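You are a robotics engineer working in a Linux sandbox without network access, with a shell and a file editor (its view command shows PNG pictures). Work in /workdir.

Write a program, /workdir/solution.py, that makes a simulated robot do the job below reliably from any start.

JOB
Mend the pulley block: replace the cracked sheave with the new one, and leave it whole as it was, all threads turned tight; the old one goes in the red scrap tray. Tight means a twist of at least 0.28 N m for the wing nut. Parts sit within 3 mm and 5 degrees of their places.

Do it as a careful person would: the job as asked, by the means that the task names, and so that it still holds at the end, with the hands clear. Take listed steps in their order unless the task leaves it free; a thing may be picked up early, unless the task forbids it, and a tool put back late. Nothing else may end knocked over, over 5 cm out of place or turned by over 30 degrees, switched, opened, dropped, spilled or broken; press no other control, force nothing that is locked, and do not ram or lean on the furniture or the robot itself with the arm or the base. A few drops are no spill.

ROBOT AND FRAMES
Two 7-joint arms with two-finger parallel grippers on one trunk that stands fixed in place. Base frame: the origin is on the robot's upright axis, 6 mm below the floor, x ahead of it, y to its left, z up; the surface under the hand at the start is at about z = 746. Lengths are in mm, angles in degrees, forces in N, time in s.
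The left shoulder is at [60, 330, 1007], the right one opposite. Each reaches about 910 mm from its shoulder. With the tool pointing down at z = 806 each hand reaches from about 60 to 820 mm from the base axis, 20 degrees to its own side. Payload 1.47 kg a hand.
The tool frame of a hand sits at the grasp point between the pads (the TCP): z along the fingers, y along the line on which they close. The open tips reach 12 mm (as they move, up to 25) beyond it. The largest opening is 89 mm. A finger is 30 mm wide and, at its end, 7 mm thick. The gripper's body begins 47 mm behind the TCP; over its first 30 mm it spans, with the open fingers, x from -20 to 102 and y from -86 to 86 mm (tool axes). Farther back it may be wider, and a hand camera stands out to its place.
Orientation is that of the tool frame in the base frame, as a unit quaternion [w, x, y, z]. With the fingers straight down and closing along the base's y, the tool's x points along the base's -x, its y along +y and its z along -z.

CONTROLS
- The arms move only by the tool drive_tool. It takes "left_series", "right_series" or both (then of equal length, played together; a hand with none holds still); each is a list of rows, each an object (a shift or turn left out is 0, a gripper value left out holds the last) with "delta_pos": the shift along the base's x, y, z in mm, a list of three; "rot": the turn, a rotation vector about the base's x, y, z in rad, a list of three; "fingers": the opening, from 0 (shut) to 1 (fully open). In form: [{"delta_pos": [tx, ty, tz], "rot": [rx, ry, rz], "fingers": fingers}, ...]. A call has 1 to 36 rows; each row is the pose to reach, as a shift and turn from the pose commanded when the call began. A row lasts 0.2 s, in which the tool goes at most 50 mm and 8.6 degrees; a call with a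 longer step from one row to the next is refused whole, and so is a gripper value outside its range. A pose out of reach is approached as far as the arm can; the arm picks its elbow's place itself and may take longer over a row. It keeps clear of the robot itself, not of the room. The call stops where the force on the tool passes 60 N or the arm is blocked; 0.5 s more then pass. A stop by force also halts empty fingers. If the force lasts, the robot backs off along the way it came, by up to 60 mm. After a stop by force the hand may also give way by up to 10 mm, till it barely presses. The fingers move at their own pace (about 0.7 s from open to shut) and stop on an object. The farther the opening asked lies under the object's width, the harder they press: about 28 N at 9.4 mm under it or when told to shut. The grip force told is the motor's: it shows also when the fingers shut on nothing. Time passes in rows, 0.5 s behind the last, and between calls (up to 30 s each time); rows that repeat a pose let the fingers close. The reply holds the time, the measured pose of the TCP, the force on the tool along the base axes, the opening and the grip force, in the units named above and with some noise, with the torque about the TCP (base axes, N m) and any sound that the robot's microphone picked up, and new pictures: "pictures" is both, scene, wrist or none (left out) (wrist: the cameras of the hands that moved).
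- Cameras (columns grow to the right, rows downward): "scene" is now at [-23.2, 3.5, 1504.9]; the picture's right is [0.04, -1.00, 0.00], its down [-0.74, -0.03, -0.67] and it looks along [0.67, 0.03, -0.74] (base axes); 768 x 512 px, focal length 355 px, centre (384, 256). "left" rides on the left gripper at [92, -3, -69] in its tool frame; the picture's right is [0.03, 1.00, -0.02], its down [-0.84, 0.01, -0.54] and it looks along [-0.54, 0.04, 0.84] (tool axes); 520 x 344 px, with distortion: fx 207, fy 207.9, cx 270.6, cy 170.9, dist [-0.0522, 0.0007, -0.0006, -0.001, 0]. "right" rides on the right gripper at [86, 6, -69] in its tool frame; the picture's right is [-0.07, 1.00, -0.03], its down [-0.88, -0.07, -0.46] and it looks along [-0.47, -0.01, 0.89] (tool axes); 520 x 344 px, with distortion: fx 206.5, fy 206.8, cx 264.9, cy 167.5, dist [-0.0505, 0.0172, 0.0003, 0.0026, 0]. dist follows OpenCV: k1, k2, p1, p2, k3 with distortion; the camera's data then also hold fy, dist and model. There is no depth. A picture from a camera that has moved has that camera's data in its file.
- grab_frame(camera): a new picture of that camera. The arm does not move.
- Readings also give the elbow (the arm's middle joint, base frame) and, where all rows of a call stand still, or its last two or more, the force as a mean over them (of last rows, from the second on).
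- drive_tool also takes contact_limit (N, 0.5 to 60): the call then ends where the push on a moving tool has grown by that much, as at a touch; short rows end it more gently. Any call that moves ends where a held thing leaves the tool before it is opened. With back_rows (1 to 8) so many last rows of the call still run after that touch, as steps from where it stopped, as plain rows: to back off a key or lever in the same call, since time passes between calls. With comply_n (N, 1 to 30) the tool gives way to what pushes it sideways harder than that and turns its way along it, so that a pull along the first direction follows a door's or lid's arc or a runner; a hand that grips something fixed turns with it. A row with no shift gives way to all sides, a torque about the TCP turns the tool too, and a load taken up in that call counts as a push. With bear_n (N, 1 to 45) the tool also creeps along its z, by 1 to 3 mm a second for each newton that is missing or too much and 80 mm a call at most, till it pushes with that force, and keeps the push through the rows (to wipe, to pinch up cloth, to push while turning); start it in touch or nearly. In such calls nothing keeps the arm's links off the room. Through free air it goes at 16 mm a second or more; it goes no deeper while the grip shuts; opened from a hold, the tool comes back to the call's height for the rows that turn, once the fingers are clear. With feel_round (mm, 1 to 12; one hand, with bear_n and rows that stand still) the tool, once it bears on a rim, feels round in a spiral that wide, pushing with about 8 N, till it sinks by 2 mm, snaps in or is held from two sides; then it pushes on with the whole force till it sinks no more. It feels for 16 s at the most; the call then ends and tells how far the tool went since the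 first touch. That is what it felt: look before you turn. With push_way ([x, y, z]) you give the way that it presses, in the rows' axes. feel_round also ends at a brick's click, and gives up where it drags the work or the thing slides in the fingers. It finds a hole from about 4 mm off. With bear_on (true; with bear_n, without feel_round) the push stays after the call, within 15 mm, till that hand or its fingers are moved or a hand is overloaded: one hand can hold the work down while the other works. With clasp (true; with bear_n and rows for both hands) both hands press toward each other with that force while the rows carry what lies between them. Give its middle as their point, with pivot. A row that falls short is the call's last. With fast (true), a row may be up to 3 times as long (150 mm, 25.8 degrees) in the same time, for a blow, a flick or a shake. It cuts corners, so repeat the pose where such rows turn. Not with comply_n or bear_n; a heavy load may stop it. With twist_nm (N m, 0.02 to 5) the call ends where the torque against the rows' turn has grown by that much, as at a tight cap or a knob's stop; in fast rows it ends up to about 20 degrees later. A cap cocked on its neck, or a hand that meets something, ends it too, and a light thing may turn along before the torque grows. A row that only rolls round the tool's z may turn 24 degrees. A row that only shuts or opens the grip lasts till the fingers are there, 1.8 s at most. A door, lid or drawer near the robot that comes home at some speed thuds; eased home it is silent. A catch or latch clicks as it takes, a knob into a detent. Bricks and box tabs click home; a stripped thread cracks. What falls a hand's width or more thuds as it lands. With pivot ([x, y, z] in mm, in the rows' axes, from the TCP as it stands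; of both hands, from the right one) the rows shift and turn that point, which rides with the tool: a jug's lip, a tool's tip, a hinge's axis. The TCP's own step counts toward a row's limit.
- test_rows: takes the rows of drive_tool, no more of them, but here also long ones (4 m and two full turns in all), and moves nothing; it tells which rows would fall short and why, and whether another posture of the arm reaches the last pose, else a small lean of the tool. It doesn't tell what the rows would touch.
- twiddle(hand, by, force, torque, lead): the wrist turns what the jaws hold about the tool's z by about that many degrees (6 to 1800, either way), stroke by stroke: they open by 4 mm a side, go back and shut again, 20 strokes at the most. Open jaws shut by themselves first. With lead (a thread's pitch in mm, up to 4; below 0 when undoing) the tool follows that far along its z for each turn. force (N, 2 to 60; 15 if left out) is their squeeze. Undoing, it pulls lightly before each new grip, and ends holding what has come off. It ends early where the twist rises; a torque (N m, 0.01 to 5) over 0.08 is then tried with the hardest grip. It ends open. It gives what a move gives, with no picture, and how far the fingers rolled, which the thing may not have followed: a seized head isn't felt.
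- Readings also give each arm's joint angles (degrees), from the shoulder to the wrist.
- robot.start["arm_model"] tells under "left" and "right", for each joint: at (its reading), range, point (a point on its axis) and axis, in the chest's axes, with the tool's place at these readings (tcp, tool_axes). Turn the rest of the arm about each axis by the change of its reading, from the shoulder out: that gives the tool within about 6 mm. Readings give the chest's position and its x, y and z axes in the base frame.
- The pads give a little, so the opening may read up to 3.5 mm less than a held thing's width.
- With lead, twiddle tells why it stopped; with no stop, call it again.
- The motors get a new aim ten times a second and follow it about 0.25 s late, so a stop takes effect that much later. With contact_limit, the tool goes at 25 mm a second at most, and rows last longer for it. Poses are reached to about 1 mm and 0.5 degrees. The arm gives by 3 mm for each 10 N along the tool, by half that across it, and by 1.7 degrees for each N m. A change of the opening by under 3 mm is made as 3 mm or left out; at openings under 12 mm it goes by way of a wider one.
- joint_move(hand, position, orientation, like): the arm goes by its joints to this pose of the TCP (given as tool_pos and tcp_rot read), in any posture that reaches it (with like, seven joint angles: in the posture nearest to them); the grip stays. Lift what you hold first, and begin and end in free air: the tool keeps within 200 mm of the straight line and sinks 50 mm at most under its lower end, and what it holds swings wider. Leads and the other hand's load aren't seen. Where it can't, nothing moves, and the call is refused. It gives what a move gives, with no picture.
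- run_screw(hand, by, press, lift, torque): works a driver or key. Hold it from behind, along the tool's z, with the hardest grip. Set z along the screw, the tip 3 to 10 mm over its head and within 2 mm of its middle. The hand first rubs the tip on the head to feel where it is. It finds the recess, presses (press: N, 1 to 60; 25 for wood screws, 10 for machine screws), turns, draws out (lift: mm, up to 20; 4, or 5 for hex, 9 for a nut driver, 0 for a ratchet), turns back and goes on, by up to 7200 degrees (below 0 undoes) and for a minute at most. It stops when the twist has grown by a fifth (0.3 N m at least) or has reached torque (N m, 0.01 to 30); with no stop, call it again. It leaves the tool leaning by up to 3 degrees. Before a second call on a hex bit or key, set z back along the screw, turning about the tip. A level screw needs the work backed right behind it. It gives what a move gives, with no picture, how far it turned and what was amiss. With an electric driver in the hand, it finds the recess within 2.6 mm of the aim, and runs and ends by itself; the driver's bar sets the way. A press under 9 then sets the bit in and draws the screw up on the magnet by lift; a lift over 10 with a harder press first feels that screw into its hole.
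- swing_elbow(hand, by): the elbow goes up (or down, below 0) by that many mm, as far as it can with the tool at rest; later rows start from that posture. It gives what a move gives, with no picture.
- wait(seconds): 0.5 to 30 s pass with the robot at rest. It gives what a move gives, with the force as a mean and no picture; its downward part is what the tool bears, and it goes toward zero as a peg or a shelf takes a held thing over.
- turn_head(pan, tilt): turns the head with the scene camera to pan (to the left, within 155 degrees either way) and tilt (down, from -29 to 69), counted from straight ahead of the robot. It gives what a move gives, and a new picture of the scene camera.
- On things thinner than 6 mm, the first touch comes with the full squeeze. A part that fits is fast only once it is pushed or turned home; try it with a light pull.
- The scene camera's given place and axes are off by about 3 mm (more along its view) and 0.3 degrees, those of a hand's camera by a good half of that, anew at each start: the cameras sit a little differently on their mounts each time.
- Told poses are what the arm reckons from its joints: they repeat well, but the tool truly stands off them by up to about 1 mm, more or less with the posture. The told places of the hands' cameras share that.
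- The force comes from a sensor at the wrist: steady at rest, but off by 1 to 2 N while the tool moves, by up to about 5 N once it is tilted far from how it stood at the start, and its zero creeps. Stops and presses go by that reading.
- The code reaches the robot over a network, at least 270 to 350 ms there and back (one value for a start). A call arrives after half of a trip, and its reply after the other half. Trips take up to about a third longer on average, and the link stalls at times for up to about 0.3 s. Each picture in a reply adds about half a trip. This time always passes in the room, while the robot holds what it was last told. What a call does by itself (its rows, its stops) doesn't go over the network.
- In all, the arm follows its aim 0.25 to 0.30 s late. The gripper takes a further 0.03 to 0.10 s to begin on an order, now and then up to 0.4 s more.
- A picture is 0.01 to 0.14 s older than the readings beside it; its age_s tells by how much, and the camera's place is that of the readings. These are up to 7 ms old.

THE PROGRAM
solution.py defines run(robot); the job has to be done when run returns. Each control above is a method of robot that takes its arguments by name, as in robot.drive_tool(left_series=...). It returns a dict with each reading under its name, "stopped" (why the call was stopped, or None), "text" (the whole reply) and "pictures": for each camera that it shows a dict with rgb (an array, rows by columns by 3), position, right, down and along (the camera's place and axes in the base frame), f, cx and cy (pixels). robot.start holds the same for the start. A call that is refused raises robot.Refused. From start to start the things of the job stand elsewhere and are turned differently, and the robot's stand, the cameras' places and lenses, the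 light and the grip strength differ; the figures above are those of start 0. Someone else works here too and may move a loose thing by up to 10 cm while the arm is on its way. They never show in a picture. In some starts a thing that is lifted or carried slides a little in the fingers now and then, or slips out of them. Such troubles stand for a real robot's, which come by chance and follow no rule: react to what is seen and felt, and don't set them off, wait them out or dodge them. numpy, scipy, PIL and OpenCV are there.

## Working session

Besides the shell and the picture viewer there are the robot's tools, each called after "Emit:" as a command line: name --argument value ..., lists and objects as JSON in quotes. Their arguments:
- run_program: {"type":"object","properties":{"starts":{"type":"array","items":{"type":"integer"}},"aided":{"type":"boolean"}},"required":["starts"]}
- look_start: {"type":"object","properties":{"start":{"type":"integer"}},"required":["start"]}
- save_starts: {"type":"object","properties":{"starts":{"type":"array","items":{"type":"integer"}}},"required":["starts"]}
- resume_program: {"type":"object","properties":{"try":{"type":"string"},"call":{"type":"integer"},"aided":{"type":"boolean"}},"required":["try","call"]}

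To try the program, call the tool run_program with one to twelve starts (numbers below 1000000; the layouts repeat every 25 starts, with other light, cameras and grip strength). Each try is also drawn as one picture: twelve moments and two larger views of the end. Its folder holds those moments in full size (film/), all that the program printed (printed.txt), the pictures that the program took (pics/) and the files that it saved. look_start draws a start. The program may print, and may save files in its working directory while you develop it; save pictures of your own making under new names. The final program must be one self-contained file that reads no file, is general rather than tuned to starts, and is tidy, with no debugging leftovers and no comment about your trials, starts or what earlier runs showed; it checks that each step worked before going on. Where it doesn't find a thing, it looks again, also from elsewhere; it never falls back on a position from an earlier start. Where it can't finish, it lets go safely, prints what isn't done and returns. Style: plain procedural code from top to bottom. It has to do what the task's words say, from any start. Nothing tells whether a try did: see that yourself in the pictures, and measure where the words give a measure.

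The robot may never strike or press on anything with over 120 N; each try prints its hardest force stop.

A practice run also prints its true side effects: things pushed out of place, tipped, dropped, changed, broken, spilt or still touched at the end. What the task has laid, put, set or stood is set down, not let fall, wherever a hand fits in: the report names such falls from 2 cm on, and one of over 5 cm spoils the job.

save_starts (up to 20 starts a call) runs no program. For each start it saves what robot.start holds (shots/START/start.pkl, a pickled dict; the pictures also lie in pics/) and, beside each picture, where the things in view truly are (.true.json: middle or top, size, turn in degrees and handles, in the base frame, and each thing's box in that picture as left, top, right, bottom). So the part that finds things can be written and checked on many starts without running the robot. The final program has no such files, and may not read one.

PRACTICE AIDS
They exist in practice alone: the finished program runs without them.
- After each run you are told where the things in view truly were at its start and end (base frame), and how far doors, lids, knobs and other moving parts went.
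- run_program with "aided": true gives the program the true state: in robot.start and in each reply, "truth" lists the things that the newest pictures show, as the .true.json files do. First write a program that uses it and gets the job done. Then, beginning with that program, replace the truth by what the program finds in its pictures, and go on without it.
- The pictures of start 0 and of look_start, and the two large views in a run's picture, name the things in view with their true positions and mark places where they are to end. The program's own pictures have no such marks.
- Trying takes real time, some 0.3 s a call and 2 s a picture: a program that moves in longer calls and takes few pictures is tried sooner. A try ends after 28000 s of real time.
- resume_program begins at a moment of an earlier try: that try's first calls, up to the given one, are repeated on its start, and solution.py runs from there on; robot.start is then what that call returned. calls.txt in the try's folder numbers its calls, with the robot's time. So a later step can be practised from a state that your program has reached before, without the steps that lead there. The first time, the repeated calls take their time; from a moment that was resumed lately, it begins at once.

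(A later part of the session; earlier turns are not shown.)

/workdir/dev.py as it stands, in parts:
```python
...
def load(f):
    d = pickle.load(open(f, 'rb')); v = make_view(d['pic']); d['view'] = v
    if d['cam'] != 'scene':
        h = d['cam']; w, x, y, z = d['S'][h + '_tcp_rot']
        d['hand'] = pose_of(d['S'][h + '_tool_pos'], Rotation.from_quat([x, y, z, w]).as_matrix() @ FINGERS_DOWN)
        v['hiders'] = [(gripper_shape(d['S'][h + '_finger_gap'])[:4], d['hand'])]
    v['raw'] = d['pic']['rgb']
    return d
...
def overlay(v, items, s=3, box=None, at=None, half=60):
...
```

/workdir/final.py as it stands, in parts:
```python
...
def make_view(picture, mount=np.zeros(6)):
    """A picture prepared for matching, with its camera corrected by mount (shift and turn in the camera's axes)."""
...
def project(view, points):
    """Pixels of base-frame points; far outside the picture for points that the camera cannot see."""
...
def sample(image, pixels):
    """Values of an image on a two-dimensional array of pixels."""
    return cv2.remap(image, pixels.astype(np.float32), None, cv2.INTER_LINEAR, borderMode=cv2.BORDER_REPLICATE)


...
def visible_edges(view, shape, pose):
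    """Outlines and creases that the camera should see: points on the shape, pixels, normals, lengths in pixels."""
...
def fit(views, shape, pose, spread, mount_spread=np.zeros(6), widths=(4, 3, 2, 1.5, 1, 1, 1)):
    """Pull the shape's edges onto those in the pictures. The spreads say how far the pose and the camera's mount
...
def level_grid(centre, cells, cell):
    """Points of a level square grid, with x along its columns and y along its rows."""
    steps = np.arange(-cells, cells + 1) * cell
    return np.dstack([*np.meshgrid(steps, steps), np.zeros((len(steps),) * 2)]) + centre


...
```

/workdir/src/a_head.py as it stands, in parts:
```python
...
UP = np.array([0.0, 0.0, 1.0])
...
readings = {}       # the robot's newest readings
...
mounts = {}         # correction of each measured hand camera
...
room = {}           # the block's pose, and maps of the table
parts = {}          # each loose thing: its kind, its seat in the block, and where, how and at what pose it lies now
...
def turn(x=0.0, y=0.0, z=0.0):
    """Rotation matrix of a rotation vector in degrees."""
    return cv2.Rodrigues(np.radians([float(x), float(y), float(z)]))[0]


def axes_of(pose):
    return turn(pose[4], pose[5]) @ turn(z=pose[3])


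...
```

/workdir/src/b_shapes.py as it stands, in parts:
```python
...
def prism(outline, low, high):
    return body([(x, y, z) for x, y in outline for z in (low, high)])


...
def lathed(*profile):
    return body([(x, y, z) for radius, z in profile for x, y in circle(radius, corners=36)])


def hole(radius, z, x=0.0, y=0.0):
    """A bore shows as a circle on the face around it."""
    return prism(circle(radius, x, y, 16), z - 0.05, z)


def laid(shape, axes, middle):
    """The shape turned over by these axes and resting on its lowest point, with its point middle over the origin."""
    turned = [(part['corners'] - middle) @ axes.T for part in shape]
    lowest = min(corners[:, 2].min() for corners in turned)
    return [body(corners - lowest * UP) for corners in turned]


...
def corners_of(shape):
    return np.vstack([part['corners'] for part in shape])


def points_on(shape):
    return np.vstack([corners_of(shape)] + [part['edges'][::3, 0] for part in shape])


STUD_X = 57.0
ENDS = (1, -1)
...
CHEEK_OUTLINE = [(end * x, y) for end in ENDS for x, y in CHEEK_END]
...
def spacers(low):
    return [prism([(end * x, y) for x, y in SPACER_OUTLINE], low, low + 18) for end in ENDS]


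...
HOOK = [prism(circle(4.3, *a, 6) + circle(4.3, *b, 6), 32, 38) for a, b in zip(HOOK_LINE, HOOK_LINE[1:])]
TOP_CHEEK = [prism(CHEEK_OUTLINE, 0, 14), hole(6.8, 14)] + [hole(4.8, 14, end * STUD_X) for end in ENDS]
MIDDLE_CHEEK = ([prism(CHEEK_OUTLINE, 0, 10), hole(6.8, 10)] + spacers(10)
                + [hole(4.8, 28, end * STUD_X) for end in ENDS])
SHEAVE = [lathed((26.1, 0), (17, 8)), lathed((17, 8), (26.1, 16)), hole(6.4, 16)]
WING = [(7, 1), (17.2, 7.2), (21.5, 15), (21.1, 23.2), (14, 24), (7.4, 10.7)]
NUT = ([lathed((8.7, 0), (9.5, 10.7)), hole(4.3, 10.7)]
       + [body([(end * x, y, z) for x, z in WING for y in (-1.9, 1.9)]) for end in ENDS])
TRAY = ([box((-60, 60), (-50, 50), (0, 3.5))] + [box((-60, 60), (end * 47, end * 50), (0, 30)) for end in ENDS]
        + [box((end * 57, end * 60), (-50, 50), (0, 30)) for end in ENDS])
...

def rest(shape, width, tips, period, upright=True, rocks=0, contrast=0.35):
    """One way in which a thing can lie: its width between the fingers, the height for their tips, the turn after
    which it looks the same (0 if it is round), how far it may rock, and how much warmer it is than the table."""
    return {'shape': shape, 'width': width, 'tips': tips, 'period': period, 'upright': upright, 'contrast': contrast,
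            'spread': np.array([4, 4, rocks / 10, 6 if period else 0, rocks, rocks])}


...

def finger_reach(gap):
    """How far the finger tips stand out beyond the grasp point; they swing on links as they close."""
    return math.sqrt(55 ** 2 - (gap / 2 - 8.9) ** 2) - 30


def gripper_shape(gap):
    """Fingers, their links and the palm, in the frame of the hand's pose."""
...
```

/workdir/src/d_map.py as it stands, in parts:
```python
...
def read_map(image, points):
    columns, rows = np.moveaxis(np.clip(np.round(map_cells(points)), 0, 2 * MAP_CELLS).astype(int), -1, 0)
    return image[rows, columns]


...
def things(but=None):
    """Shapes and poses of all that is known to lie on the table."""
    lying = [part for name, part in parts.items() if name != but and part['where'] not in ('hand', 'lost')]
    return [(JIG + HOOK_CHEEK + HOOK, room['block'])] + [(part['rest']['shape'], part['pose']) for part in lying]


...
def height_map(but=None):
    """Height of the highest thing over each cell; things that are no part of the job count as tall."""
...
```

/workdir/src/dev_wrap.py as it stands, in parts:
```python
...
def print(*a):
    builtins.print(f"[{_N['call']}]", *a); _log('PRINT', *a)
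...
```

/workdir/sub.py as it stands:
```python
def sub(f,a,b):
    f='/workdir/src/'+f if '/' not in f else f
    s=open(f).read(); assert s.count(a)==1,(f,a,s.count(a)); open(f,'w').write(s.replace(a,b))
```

View /workdir/runs/012_start13/film.png

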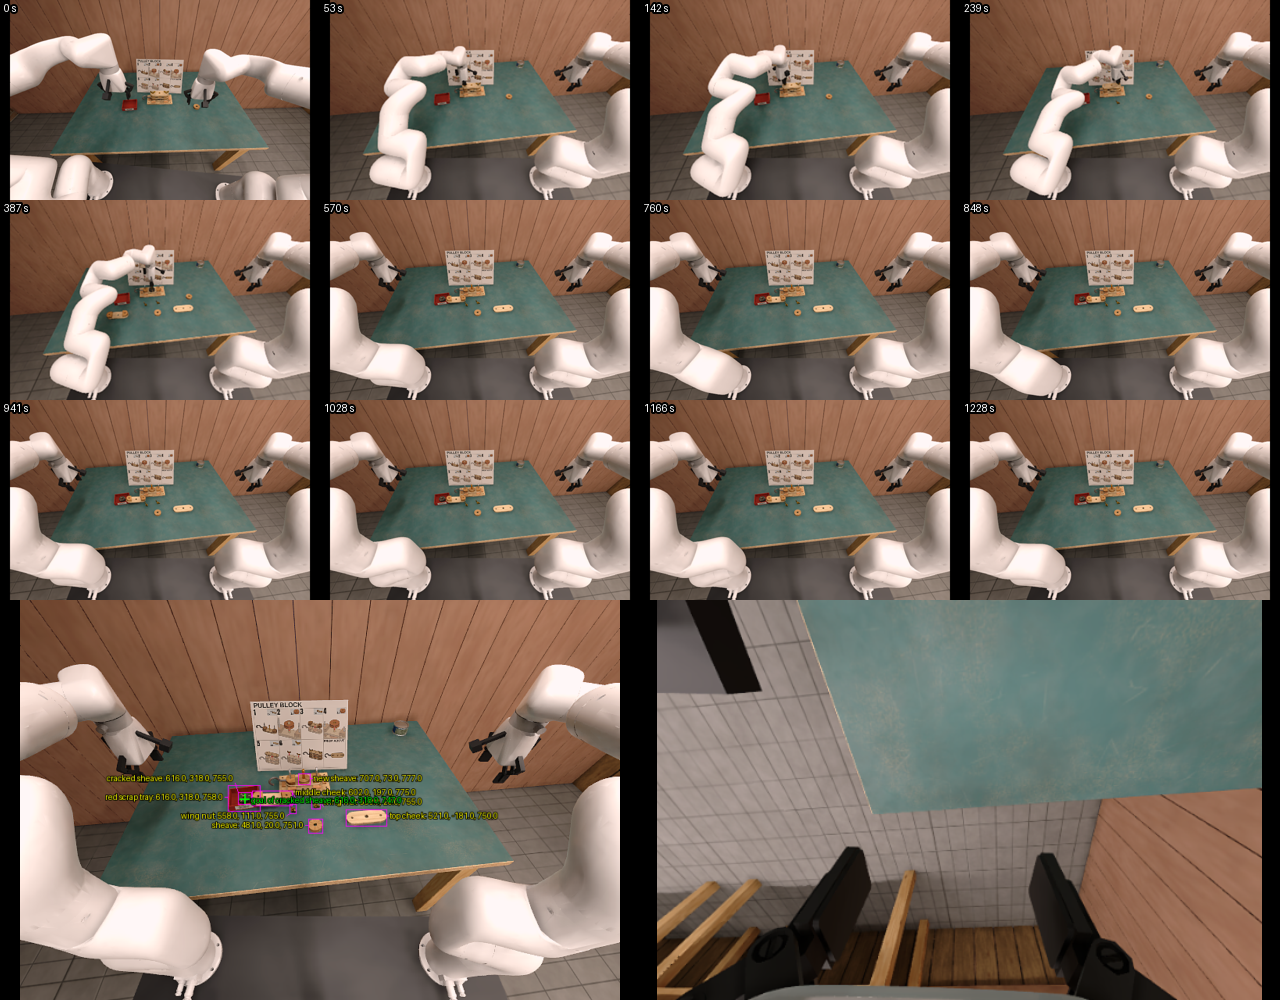

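```bash
cd /workdir && cat > lg.sh <<'E'
#!/bin/bash
# lg.sh run from to
awk -v a=$2 -v b=$3 '{ if ($1 ~ /^[0-9]+$/) n=$1; if (n>=a && n<=b) print }' /workdir/runs/$1/log.txt | cut -c1-${4:-190}
E
chmod +x lg.sh; ./lg.sh 012_start13 181 190; echo; ./lg.sh 012_start8 324 344; echo; ./lg.sh 012_start6 204 217 260; ./lg.sh 012_start6 229 234; grep JOINT runs/012*/log.txt | cut -c1-150 | head -30
```

```text
181 l move<lower<pick_up n10 [459.6 321.7 766.7 96.5 -0.4 0.2] g75.5/0 F[-0.5 0.0 -0.1] Tz0.01
182 l move<set_gap<close_on n1 [459.5 320.9 767.1 96.5 -0.4 0.2] g58.1/28 F[-0.4 -0.2 0.0] Tz0.01
183 l weigh<pick_up n4 [459.5 320.7 774.4 96.5 -0.4 0.1] g58.1/28 F[-0.1 0.0 -0.6] Tz0.01
184 l weigh<pick_up n7 [459.5 321.0 801.4 96.5 -0.4 0.1] g58.1/28 F[-0.4 0.2 -0.9] Tz0.00
185 l travel<slide_on n19 [604.3 176.3 802.2 96.5 -0.3 0.4] g6.8/4 F[-0.3 0.0 -0.6] Tz0.01 stopped in row 11 (left hand): the held thing left the tool J[4 31 14]
PRINT middle cheek to the block: it slipped out of the fingers
186 l move<set_gap<free_hands n1 [604.6 176.2 802.2 96.5 -0.3 0.2] g52.4/0 F[-0.1 0.0 -0.4] Tz0.02
187 l move<free_hands n7 [604.3 176.1 903.3 96.5 -0.3 0.2] g52.4/0 F[-0.5 -0.1 -0.1] Tz0.01
188 l travel<look_down<<genexpr> n5 [604.1 176.3 913.2 72.2 -0.1 -0.1] g88.7/0 F[-0.2 -0.3 -0.1] Tz0.00 J[-1 22 19]
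189 PIC left look<look_down<<genexpr><hunt
   SEAT middle cheek -0.5 -0.3 -0.1 0.0 0.0 0.0 0.14
   SPOT middle cheek False lost 0 [604.1 176.2 743.1 -83.5 0.0 0.0] 0.5s ('middle cheek', [602.0, 197.0], 743.0, -75.0, 13)
190 l travel<look_down<<genexpr> n19 [604.1 175.9 913.1 212.3 -0.1 -0.1] g88.7/0 F[0.0 -0.1 0.1] Tz0.01 J[16 21 -0]

324 r move<set_gap<tighten n1 [693.4 -50.7 860.8 -44.4 0.1 -0.0] g7.6/1 F[-0.2 -0.6 -0.5] Tz0.02
325 r tighten n26 [693.5 -50.8 860.3 -224.7 -0.0 -0.1] g7.9/1 F[-0.3 -0.3 -0.2] Tz0.05
326 r regrip<tighten n11 [693.0 -50.9 860.2 -44.7 0.1 0.1] g53.1/0 F[-0.5 -0.4 -0.4] Tz0.01
327 r move<set_gap<tighten n1 [693.1 -50.8 860.3 -44.5 0.1 -0.0] g7.6/0 F[0.1 0.1 -0.4] Tz0.03
328 r tighten n26 [693.5 -50.7 860.1 -66.3 0.3 -0.0] g15.8/0 F[0.0 -0.1 -0.2] Tz0.02 stopped in row 4 (right hand): the torque grew by the amount asked
329 r tighten n23 [694.0 -51.0 860.2 -74.3 0.2 -0.1] g7.9/9 F[1.2 -0.3 -0.6] Tz0.26 stopped in row 3 (right hand): the torque grew by the amount asked
330 r tighten n3 [692.6 -51.1 859.8 -81.1 0.2 0.0] g7.3/0 F[0.7 -0.3 -0.2] Tz0.02 stopped in row 3 (right hand): the held thing left the tool
PRINT hook-end nut to the block: the right arm was stopped: stopped in row 3 (right hand): the held thing left the tool; the commanded pose is now the measured one
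331 r move<set_gap<free_hands n1 [692.6 -50.9 859.7 -81.1 0.2 0.0] g52.8/0 F[0.0 -0.1 -0.4] Tz0.02
332 r move<free_hands n3 [692.4 -50.7 895.4 -81.1 0.2 0.0] g52.8/0 F[0.0 -0.4 -0.8] Tz0.02
333 r travel<locate n3 [692.5 -50.2 895.5 -94.3 0.2 -0.0] g88.8/0 F[-0.2 0.1 -0.4] Tz0.01 J[20 53 7]
334 PIC right look<locate
   SEAT hook-end nut 0.1 -0.2 0.1 15.8 0.0 0.0 0.62
   SPOT hook-end nut True block 0 [693.1 -50.9 821.3 -78.6 0.0 0.0] 0.6s ('wing nut', [694.0, -51.0], 822.0, -78.0, 0)
335 r travel<straddle_nut n4 [693.1 -50.2 885.4 -78.4 -0.1 0.1] g52.8/0 F[-0.5 -0.2 -0.8] Tz0.01 J[19 53 10]
336 r move<straddle_nut n1 [693.1 -50.7 872.8 -78.6 -0.1 0.1] g52.8/0 F[-0.3 -0.4 -0.8] Tz0.02
337 r move<lower<straddle_nut n4 [693.1 -50.6 860.2 -78.6 -0.1 0.1] g52.8/0 F[-0.1 -0.1 -0.5] Tz0.02
338 r regrip<tighten n4 [693.1 -50.5 860.4 -78.6 -0.1 0.1] g52.8/0 F[-0.5 -0.4 -0.4] Tz0.02
339 r move<set_gap<tighten n1 [693.1 -50.5 860.4 -78.6 -0.1 0.1] g7.6/0 F[-0.6 -0.2 -0.4] Tz0.02
340 r tighten n21 [693.7 -50.4 860.2 -89.2 0.0 0.0] g8.2/11 F[1.3 0.2 -0.3] Tz0.32 stopped in row 4 (right hand): the torque grew by the amount asked
341 r tighten n3 [693.1 -50.2 860.6 -93.4 -0.1 -0.1] g9.6/15 F[2.7 0.7 -0.2] Tz0.45
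342 r move<set_gap<tighten n1 [692.1 -50.8 859.9 -94.5 -0.2 0.0] g52.5/0 F[-0.3 -0.1 -0.4] Tz0.02
343 r travel<locate n3 [692.3 -50.7 895.5 -95.0 -0.2 0.0] g88.8/0 F[-0.1 -0.1 -0.3] Tz0.01 J[20 53 7]
344 PIC right look<locate
   SEAT hook-end nut -0.2 -0.1 0.3 11.2 0.0 0.0 0.61
   SPOT hook-end nut True block 0 [692.9 -50.9 821.5 -83.1 0.0 0.0] 0.5s ('wing nut', [693.0, -52.0], 822.0, -83.0, 0)
PRINT The block is mended, its nuts are tight at 0.43 and 0.53 N m, and the cracked sheave is in the scrap tray.

204 r travel<locate n1 [710.7 -89.8 864.4 -98.1 -0.2 0.0] g88.8/0 F[0.0 -0.2 -0.6] Tz-0.01 J[17 54 7]
205 PIC right look<locate
   SEAT upper sheave -0.1 -0.4 0.2 0.0 0.0 0.0 0.65
   SPOT upper sheave True block 0 [711.2 -90.2 788.5 -98.0 0.0 0.0] 0.0s ('sheave', [711.0, -90.0], 788.0, -102.0, 0)
== BRING top cheek block
206 r travel<locate n14 [559.4 100.9 808.3 -98.5 -0.1 -0.1] g88.8/0 F[0.0 -0.2 -0.7] Tz-0.01 J[35 48 9]
207 PIC right look<locate
   SPOT top cheek True table 0 [560.1 100.3 734.4 -98.2 0.0 0.0] 0.3s ('top cheek', [560.0, 101.0], 734.0, -98.0, 0)
208 r travel<pick_up n2 [559.4 100.9 808.4 -98.5 -0.1 -0.1] g76.0/0 F[0.1 -0.2 -0.8] Tz0.00 J[35 48 9]
209 r move<lower<pick_up n10 [559.3 100.9 758.2 -98.5 -0.1 -0.1] g76.0/0 F[-0.1 0.0 -0.5] Tz-0.01
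210 r move<set_gap<close_on n1 [559.0 100.8 758.4 -98.5 -0.2 0.0] g58.0/28 F[0.1 0.5 -0.4] Tz0.01
211 r weigh<pick_up n4 [559.0 100.7 766.3 -98.5 -0.1 -0.1] g58.0/28 F[0.0 0.0 -1.4] Tz-0.01
212 r weigh<pick_up n7 [559.1 100.7 793.2 -98.5 -0.1 -0.1] g58.0/28 F[-0.2 -0.1 -1.4] Tz-0.01
213 r travel<slide_on n14 [710.3 -89.4 863.8 -98.0 -0.2 0.0] g58.0/27 F[0.1 -0.1 -1.3] Tz-0.01 J[16 54 8]
214 r move<lower<slide_on n13 [710.7 -89.9 846.5 -98.0 -0.2 0.0] g58.0/27 F[0.0 -0.1 -1.2] Tz0.00 stopped in row 9 (right hand): TOUCH
215 r feel_round<slide_on n3 [712.3 -87.0 844.5 -98.3 0.1 -0.1] g58.0/28 F[-0.5 -0.6 -0.2] Tz0.00 the right tool went since the first touch: [1.4, 2.7, -1.6] stopped in row 3 (right hand): it sank and bears again, or is held from two sides
216 r move<lower<slide_on n6 [712.3 -87.0 844.5 -98.3 0.1 -0.2] g58.0/28 F[-0.2 -0.5 -0.5] Tz0.03 stopped in row 4 (right hand): TOUCH
217 r move<slide_on n4 [712.0 -86.1 868.3 -98.4 0.1 -0.1] g58.0/28 F[0.2 0.2 -1.2] Tz-0.01
PRINT top cheek to the block: it did not go down over the axle
229 r weigh<pick_up n4 [568.4 156.6 766.3 -98.3 -0.1 -0.1] g58.0/28 F[0.0 0.2 -1.0] Tz-0.01
230 r weigh<pick_up n7 [568.2 157.0 793.5 -98.3 -0.1 -0.1] g58.0/28 F[-0.1 -0.2 -0.9] Tz-0.01
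231 r travel<slide_on n16 [710.8 -89.9 863.0 -98.3 -0.1 -0.1] g58.0/28 F[-0.3 -0.2 -1.0] Tz0.00 J[16 54 10]
232 r move<lower<slide_on n13 [711.2 -89.5 830.5 -98.3 -0.1 -0.1] g58.0/28 F[0.1 0.2 0.1] Tz0.00 stopped in row 13 (right hand): TOUCH
233 r move<set_gap<slide_on n1 [711.3 -89.5 830.5 -98.3 -0.1 -0.1] g72.4/0 F[0.0 -0.1 0.1] Tz0.00
234 r move<slide_on n2 [711.0 -89.7 864.3 -97.7 -0.1 -0.1] g72.4/0 F[0.1 0.0 -0.3] Tz-0.02
runs/012_start1/log.txt:2 JOINT left [-26.0, 2.3, 3.2, 105.5, -0.1, 72.4, -112.8] None 5.7
runs/012_start12/log.txt:2 JOINT left [-16.4, 2.1, -6.7, 105.7, 0.4, 72.3, -113.0] None 5.9
runs/012_start12/log.txt:4 JOINT right [-24.0, 1.9, 1.2, 106.0, -0.2, 72.0, -112.8] None 12.0
runs/012_start13/log.txt:2 JOINT left [-22.3, 2.1, -0.5, 105.7, -0.2, 72.3, -112.7] None 6.2
runs/012_start13/log.txt:4 JOINT right [-21.1, 2.1, -1.7, 105.8, -0.2, 72.2, -112.9] None 12.1
runs/012_start13/log.txt:239 JOINT left [-25.2, 1.8, 2.4, 106.0, -0.1, 72.0, -113.0] None 643.2
runs/012_start13/log.txt:296 JOINT left [-3.4, 2.1, -19.9, 105.8, 0.8, 72.2, -113.7] None 782.4
runs/012_start13/log.txt:335 JOINT left [-22.0, 1.8, -0.9, 106.0, -0.1, 72.0, -112.6] None 876.5
runs/012_start13/log.txt:388 JOINT left [-26.7, 2.1, 3.7, 105.7, 0.1, 72.3, -113.0] None 1007.5
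runs/012_start13/log.txt:443 JOINT left [-23.4, 2.1, 0.6, 105.7, -0.1, 72.3, -112.8] None 1142.1
runs/012_start21/log.txt:2 JOINT left [-21.8, 2.1, -1.3, 105.8, 0.3, 72.2, -113.1] None 5.8
runs/012_start21/log.txt:4 JOINT right [-15.5, 2.0, -7.5, 105.9, 0.3, 72.1, -113.2] None 11.6
runs/012_start24/log.txt:2 JOINT left [-19.6, 1.9, -3.4, 106.0, 0.3, 72.0, -113.3] None 5.5
runs/012_start24/log.txt:4 JOINT right [-12.1, 2.1, -11.1, 106.0, 0.6, 71.9, -113.1] None 12.1
runs/012_start3/log.txt:2 JOINT left [-20.9, 2.0, -2.1, 105.9, 0.0, 72.0, -113.0] None 5.3
runs/012_start3/log.txt:4 JOINT right [-21.9, 1.9, -1.2, 106.0, 0.3, 72.0, -113.1] None 11.2
runs/012_start6/log.txt:2 JOINT left [-20.5, 1.9, -2.5, 106.0, 0.2, 72.1, -113.1] None 5.7
runs/012_start6/log.txt:4 JOINT right [-17.6, 2.2, -5.3, 105.7, 0.0, 72.4, -113.0] None 11.6
runs/012_start8/log.txt:3 JOINT right [-8.4, 2.1, -14.8, 105.9, 0.6, 72.0, -113.4] None 10.3
```

```bash
cd /workdir && cp -r src src_v1 && git -C /workdir status >/dev/null 2>&1; python3 - <<'E'
from sub import sub
s=open('src/b_shapes.py').read()
a=s.index('def rest('); b=s.index('def finger_reach')
s=s[:a]+'''def rest(shape, period, width=0, tips=0, righting=None, rocks=0, contrast=0.35):
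    """One way in which a thing can lie: the turn after which it looks the same (0 if it is round), its width between
    the fingers, the height for their tips, the turn that stands it up again, how far it may rock, and how much warmer
    in colour it is than the table."""
    return {'shape': shape, 'period': period, 'width': width, 'tips': tips, 'righting': righting, 'contrast': contrast,
            'spread': np.array([4, 4, rocks / 10, 6 if period else 0, rocks, rocks])}


RESTS = {
    'nut': [rest(NUT, 180, 4, 14.5), rest(laid(NUT, turn(y=-90) @ turn(z=90), [0, 0, 17]), 360, 42, 0, (0, 78, 0), 10)],
    'sheave': [rest(SHEAVE, 0, 51, 2.5), rest(laid(SHEAVE, turn(y=-90), [0, 0, 8]), 180, 51, 14, (0, 78, 0))],
    'top cheek': [rest(TOP_CHEEK, 180, 58, 3), rest(laid(TOP_CHEEK, turn(x=-90), [0, 0, 7]), 180, 14, 40, (50, 0, 0))],
    'middle cheek': [rest(MIDDLE_CHEEK, 180, 58, 2.5),
                     rest(laid(MIDDLE_CHEEK, turn(x=-90), [0, 0, 5]), 360, 10, 40, (50, 0, 0)),
                     rest(laid(MIDDLE_CHEEK, turn(x=180), [0, 0, 0]), 180, 58, 14, (180, 0, 0))],
    'tray': [rest(TRAY, 180, contrast=1.3)],
}


'''+s[b:]
s=s.replace('''TOP_CHEEK = [prism(CHEEK_OUTLINE, 0, 14), hole(6.8, 14)] + [hole(4.8, 14, end * STUD_X) for end in ENDS]
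MIDDLE_CHEEK = ([prism(CHEEK_OUTLINE, 0, 10), hole(6.8, 10)] + spacers(10)
                + [hole(4.8, 28, end * STUD_X) for end in ENDS])
SHEAVE = [lathed((26.1, 0), (17, 8)), lathed((17, 8), (26.1, 16)), hole(6.4, 16)]''','''TOP_CHEEK = ([prism(CHEEK_OUTLINE, 0, 14), hole(6.8, 0), hole(6.8, 14)]
             + [hole(4.8, z, end * STUD_X) for end in ENDS for z in (0, 14)])
MIDDLE_CHEEK = ([prism(CHEEK_OUTLINE, 0, 10), hole(6.8, 0), hole(6.8, 10)] + spacers(10)
                + [hole(4.8, z, end * STUD_X) for end in ENDS for z in (0, 28)])
SHEAVE = [lathed((26.1, 0), (17, 8)), lathed((17, 8), (26.1, 16)), hole(6.4, 0), hole(6.4, 16)]''')
open('src/b_shapes.py','w').write(s)
open('src/d_map.py','a').write('''

# ---------------------------------------------------------------- parts that have fallen on other things

def clues(view, centre):
    """Where a view shows something other than table and, for eight directions, edges that no known thing accounts for."""
    unexplained = np.ones(view['warmth'].shape, np.float32)
    for shape, pose in view['hiders']:
        _, pixels, normals, lengths = visible_edges(view, shape, pose)
        halves = normals[:, ::-1] * [1, -1] * lengths[:, None] / 2
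        cv2.polylines(unexplained, np.round(np.stack([pixels - halves, pixels + halves], 1)).astype(np.int32), False, 0, 3)
    dx, dy = view['slopes']
    across = [np.linalg.norm(dy * math.cos(a) - dx * math.sin(a), axis=2) for a in np.arange(8) * math.pi / 8]
    clear = [np.maximum(across[i] - 1.5 * across[i - 4], 0) * unexplained for i in range(8)]
    table = np.percentile(sample(view['warmth'], project(view, level_grid(centre, 20, 10))), 20)
    return {'edges': [image / (image + 0.3) for image in clear], 'filled': view['warmth'] > table + 0.25}


def agreement(views, shape, places, axes, blur):
    """From 0 to 1, how well the shape at each of many poses fits the views' clues, give or take blur pixels."""
    pieces = np.vstack([np.hstack([part['edges'], 0.7 * part['edges'][:, :1] + 0.3 * part['corners'].mean(0)]) for part in shape])
    pieces = pieces[np.sum(pieces[:, 2] * pieces[:, 3], 1) < 0.3]
    lengths = np.cumsum(np.linalg.norm(pieces[:, 1], axis=1))
    pieces = pieces[np.searchsorted(lengths, np.linspace(0, lengths[-1], 100, endpoint=False))]
    middles, runs, first, second, inner = pieces.transpose(1, 0, 2)
    points = [local @ axes.transpose(0, 2, 1) + places[:, None] for local in (middles, middles + runs, inner[::4])]
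    scores = []
    for view in views:
        edges = np.array([cv2.GaussianBlur(cv2.dilate(image, np.ones((blur, blur))), (0, 0), blur / 2) for image in view['edges']])
        pixels, ends, insides = (project(view, spatial) for spatial in points)
        directions = np.round(np.arctan2(*(ends - pixels).T[::-1]) * 8 / math.pi).astype(int) % 8
        cells, inner_cells = (tuple(np.clip(p + 0.5, 0, np.array(edges.shape[:0:-1]) - 1).astype(int).T[::-1]) for p in (pixels, insides))
        eyes = np.einsum('ni,nij->jn', view['place'] - places, axes)
        shown = np.any([normals @ eyes > np.sum(normals * middles, 1)[:, None] for normals in (first, second)], 0)
        scores.append(np.sum(edges[(directions, *cells)] * shown, 0) / (shown.sum(0) + 1) * view['filled'][inner_cells].mean(0) ** 2)
    return np.mean(scores, 0)


def dropped(shape, trials, heights):
    """Places and axes of the shape when it is lowered onto the height map at each of many poses."""
    axes = (Rotation.from_rotvec(np.radians(trials[:, [4, 5, 3]]) * [1, 1, 0]) * Rotation.from_rotvec(np.radians(trials[:, 3:4]) * UP)).as_matrix()
    points = points_on(shape)
    points = np.vstack([points, points * [1, 0.4, 1]])
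    points = points[np.unique(np.round(points / (np.ptp(points) / 14)), axis=0, return_index=True)[1]]
    spatial = points @ axes.transpose(0, 2, 1) + trials[:, None, :3]
    return trials[:, :3] + np.max(read_map(heights, spatial) - spatial[..., 2], 1)[:, None] * UP, axes


def likely_falls(views, way, centre, radius, heights):
    """Poses on top of the height map that fit the views best: scatter many, and scatter again round the best ones."""
    dice, shape = np.random.default_rng(0), way['shape']
    spots = level_grid(centre, radius // 2, 2).reshape(-1, 3)
    spots[:, 2] = read_map(heights, spots) + np.ptp(corners_of(shape)[:, 2]) / 2
    filled = sum(sample(view['filled'].astype(np.float32), project(view, spots)[None])[0] for view in views)
    trials = np.zeros((20000, 6))
    trials[:, :3] = dice.choice(spots[filled >= min(filled.max(), len(views) - 0.5)], len(trials))
    trials[:, 3] = dice.uniform(0, 360, len(trials))
    trials[:, 4:] = dice.normal(0, 1, (len(trials), 2)) * dice.choice([0, 10, 25], (len(trials), 1))
    for blur, keep, copies in ((7, 150, 40), (5, 80, 50), (5, 40, 60), (3, 20, 80), (3, 6, 0)):
        trials[:, :3], axes = dropped(shape, trials, heights)
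        trials = trials[np.argsort(-agreement(views, shape, trials[:, :3], axes, blur))]
        kinds = np.round(np.column_stack([trials[:, :2] / 12, trials[:, 3] % max(way['period'], 1) / 30]))
        trials = trials[np.sort(np.unique(kinds, axis=0, return_index=True)[1])[:keep]]
        scatter = dice.normal(0, blur / 2, (len(trials) * copies, 6)) * [1, 1, 0, 1.5, 2, 2]
        trials = np.vstack([trials, np.repeat(trials, copies, 0) + scatter * dice.uniform(0.2, 1.3, (len(scatter), 1))])
    return trials
''')
E
cat > rs.py <<'E'
exec(open('/workdir/dev.py').read())
import time
def restore(f):
    d=load(f); st=d['state']
    for k,v in (('held',held),('mounts',mounts),('blocks',blocks),('aims',aims),('gaps',gaps)): v.clear(); v.update(st[k])
    room.update(pickle.load(open(os.path.dirname(f)+'/room.pkl','rb'))); readings.update(d['S'])
    parts.clear()
    for n,p in st['parts'].items(): parts[n]=dict(p,rest=RESTS[p['kind']][p['rest']])
    v=make_view(d['pic'],mounts.get(d['cam'],np.zeros(6))); v['raw']=d['pic']['rgb']; v['camera']=d['cam']
    if d['cam']!='scene': v['hiders']=[(gripper_shape(d['S'][d['cam']+'_finger_gap']),d['hand'])]
    return d,v
E
cat > /tmp/t2.py <<'E'
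exec(open('/workdir/rs.py').read())
ims=[]
for run,ps,name in (('012_start13',(189,191),'middle cheek'),('011_start0',(164,166),'lower sheave')):
    L=[restore(f'runs/{run}/p{p}.pkl') for p in ps]
    near=parts[name]['pose'][:3]; t=time.time()
    views=[dict(v,hiders=v['hiders']+things(name)) for d,v in L]; views=[dict(v,**clues(v,near)) for v in views]
    print([ (x['name'],x['centre'],x['yaw'],x['tilt']) for x in L[0][0]['truth'] if x['name'].split()[-1]==name.split()[-1]], time.time()-t)
    res=[]
    for i,way in enumerate(RESTS[parts[name]['kind']]):
        for g in likely_falls(views,way,near,130,height_map(name)):
            p,_,m=fit(views,way['shape'],g,[3,3,3,6 if way['period'] else 0,6,6])
            a=agreement(views,way['shape'],p[None,:3],axes_of(p)[None],3)[0]
            res.append((m*a,m,a,i,p))
    res.sort(key=lambda r:-r[0]); print(time.time()-t)
    for r in res[:8]: print(np.array(r[:3]),r[3],r[4])
    for v in views: ims.append(overlay(v,[(RESTS[parts[name]['kind']][res[0][3]]['shape'],res[0][4])],2,at=res[0][4],half=110))
cv2.imwrite('mine/fall1.png',np.vstack([np.hstack(ims[:2]),np.hstack(ims[2:])]))
E
python3 /tmp/t2.py
```

```text
[('middle cheek', [602.0, 197.0, 775.0], -75.0, 13), ('top cheek', [521.0, -181.0, 750.0], -83.0, 0), ('hook cheek', [703.0, 111.0, 798.0], -83.0, 0)] 0.19868826866149902
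7.359546422958374
[0.41 0.72 0.57] 0 [601.23 200.53 761.19 104.62  13.18   1.81]
[0.41 0.72 0.57] 0 [601.23 200.53 761.2  104.62  13.18   1.79]
[0.41 0.72 0.57] 0 [601.23 200.53 761.2  104.61  13.18   1.79]
[0.41 0.72 0.57] 0 [601.23 200.53 761.2  104.61  13.18   1.78]
[0.41 0.72 0.56] 0 [601.26 200.54 761.21 104.6   13.19   1.72]
[0.41 0.72 0.56] 0 [601.26 200.54 761.2  104.58  13.23   1.69]
[0.17 0.38 0.45] 2 [600.49 200.91 756.8  104.63  12.35   0.08]
[0.17 0.38 0.45] 2 [600.4  201.12 756.09 104.54  11.2    0.18]
[('new sheave', [571.0, -285.0, 754.0], 85.0, 0), ('sheave', [560.0, 220.0, 754.0], -87.0, 0), ('cracked sheave', [668.0, 397.0, 758.0], -10.0, 0)] 0.20981192588806152
4.32520866394043
[0.44 0.77 0.57] 1 [686.21 379.37 756.74 134.27 -62.33 -62.17]
[0.44 0.77 0.57] 0 [667.51 398.11 749.77  35.07   1.71   1.68]
[0.44 0.77 0.57] 0 [667.61 398.1  749.74  39.19   1.67   1.13]
[0.44 0.77 0.57] 1 [693.7  394.68 757.28 351.22 -10.9  -88.38]
[0.44 0.77 0.57] 0 [667.62 398.14 749.72  29.33   2.     1.2 ]
[0.44 0.77 0.57] 0 [667.54 398.13 749.76  29.82   1.8    1.63]
[0.43 0.77 0.56] 1 [685.61 416.86 757.56  45.42  65.54 -61.4 ]
[0.43 0.77 0.56] 1 [686.2  416.3  757.56  43.49  63.58 -63.48]
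```

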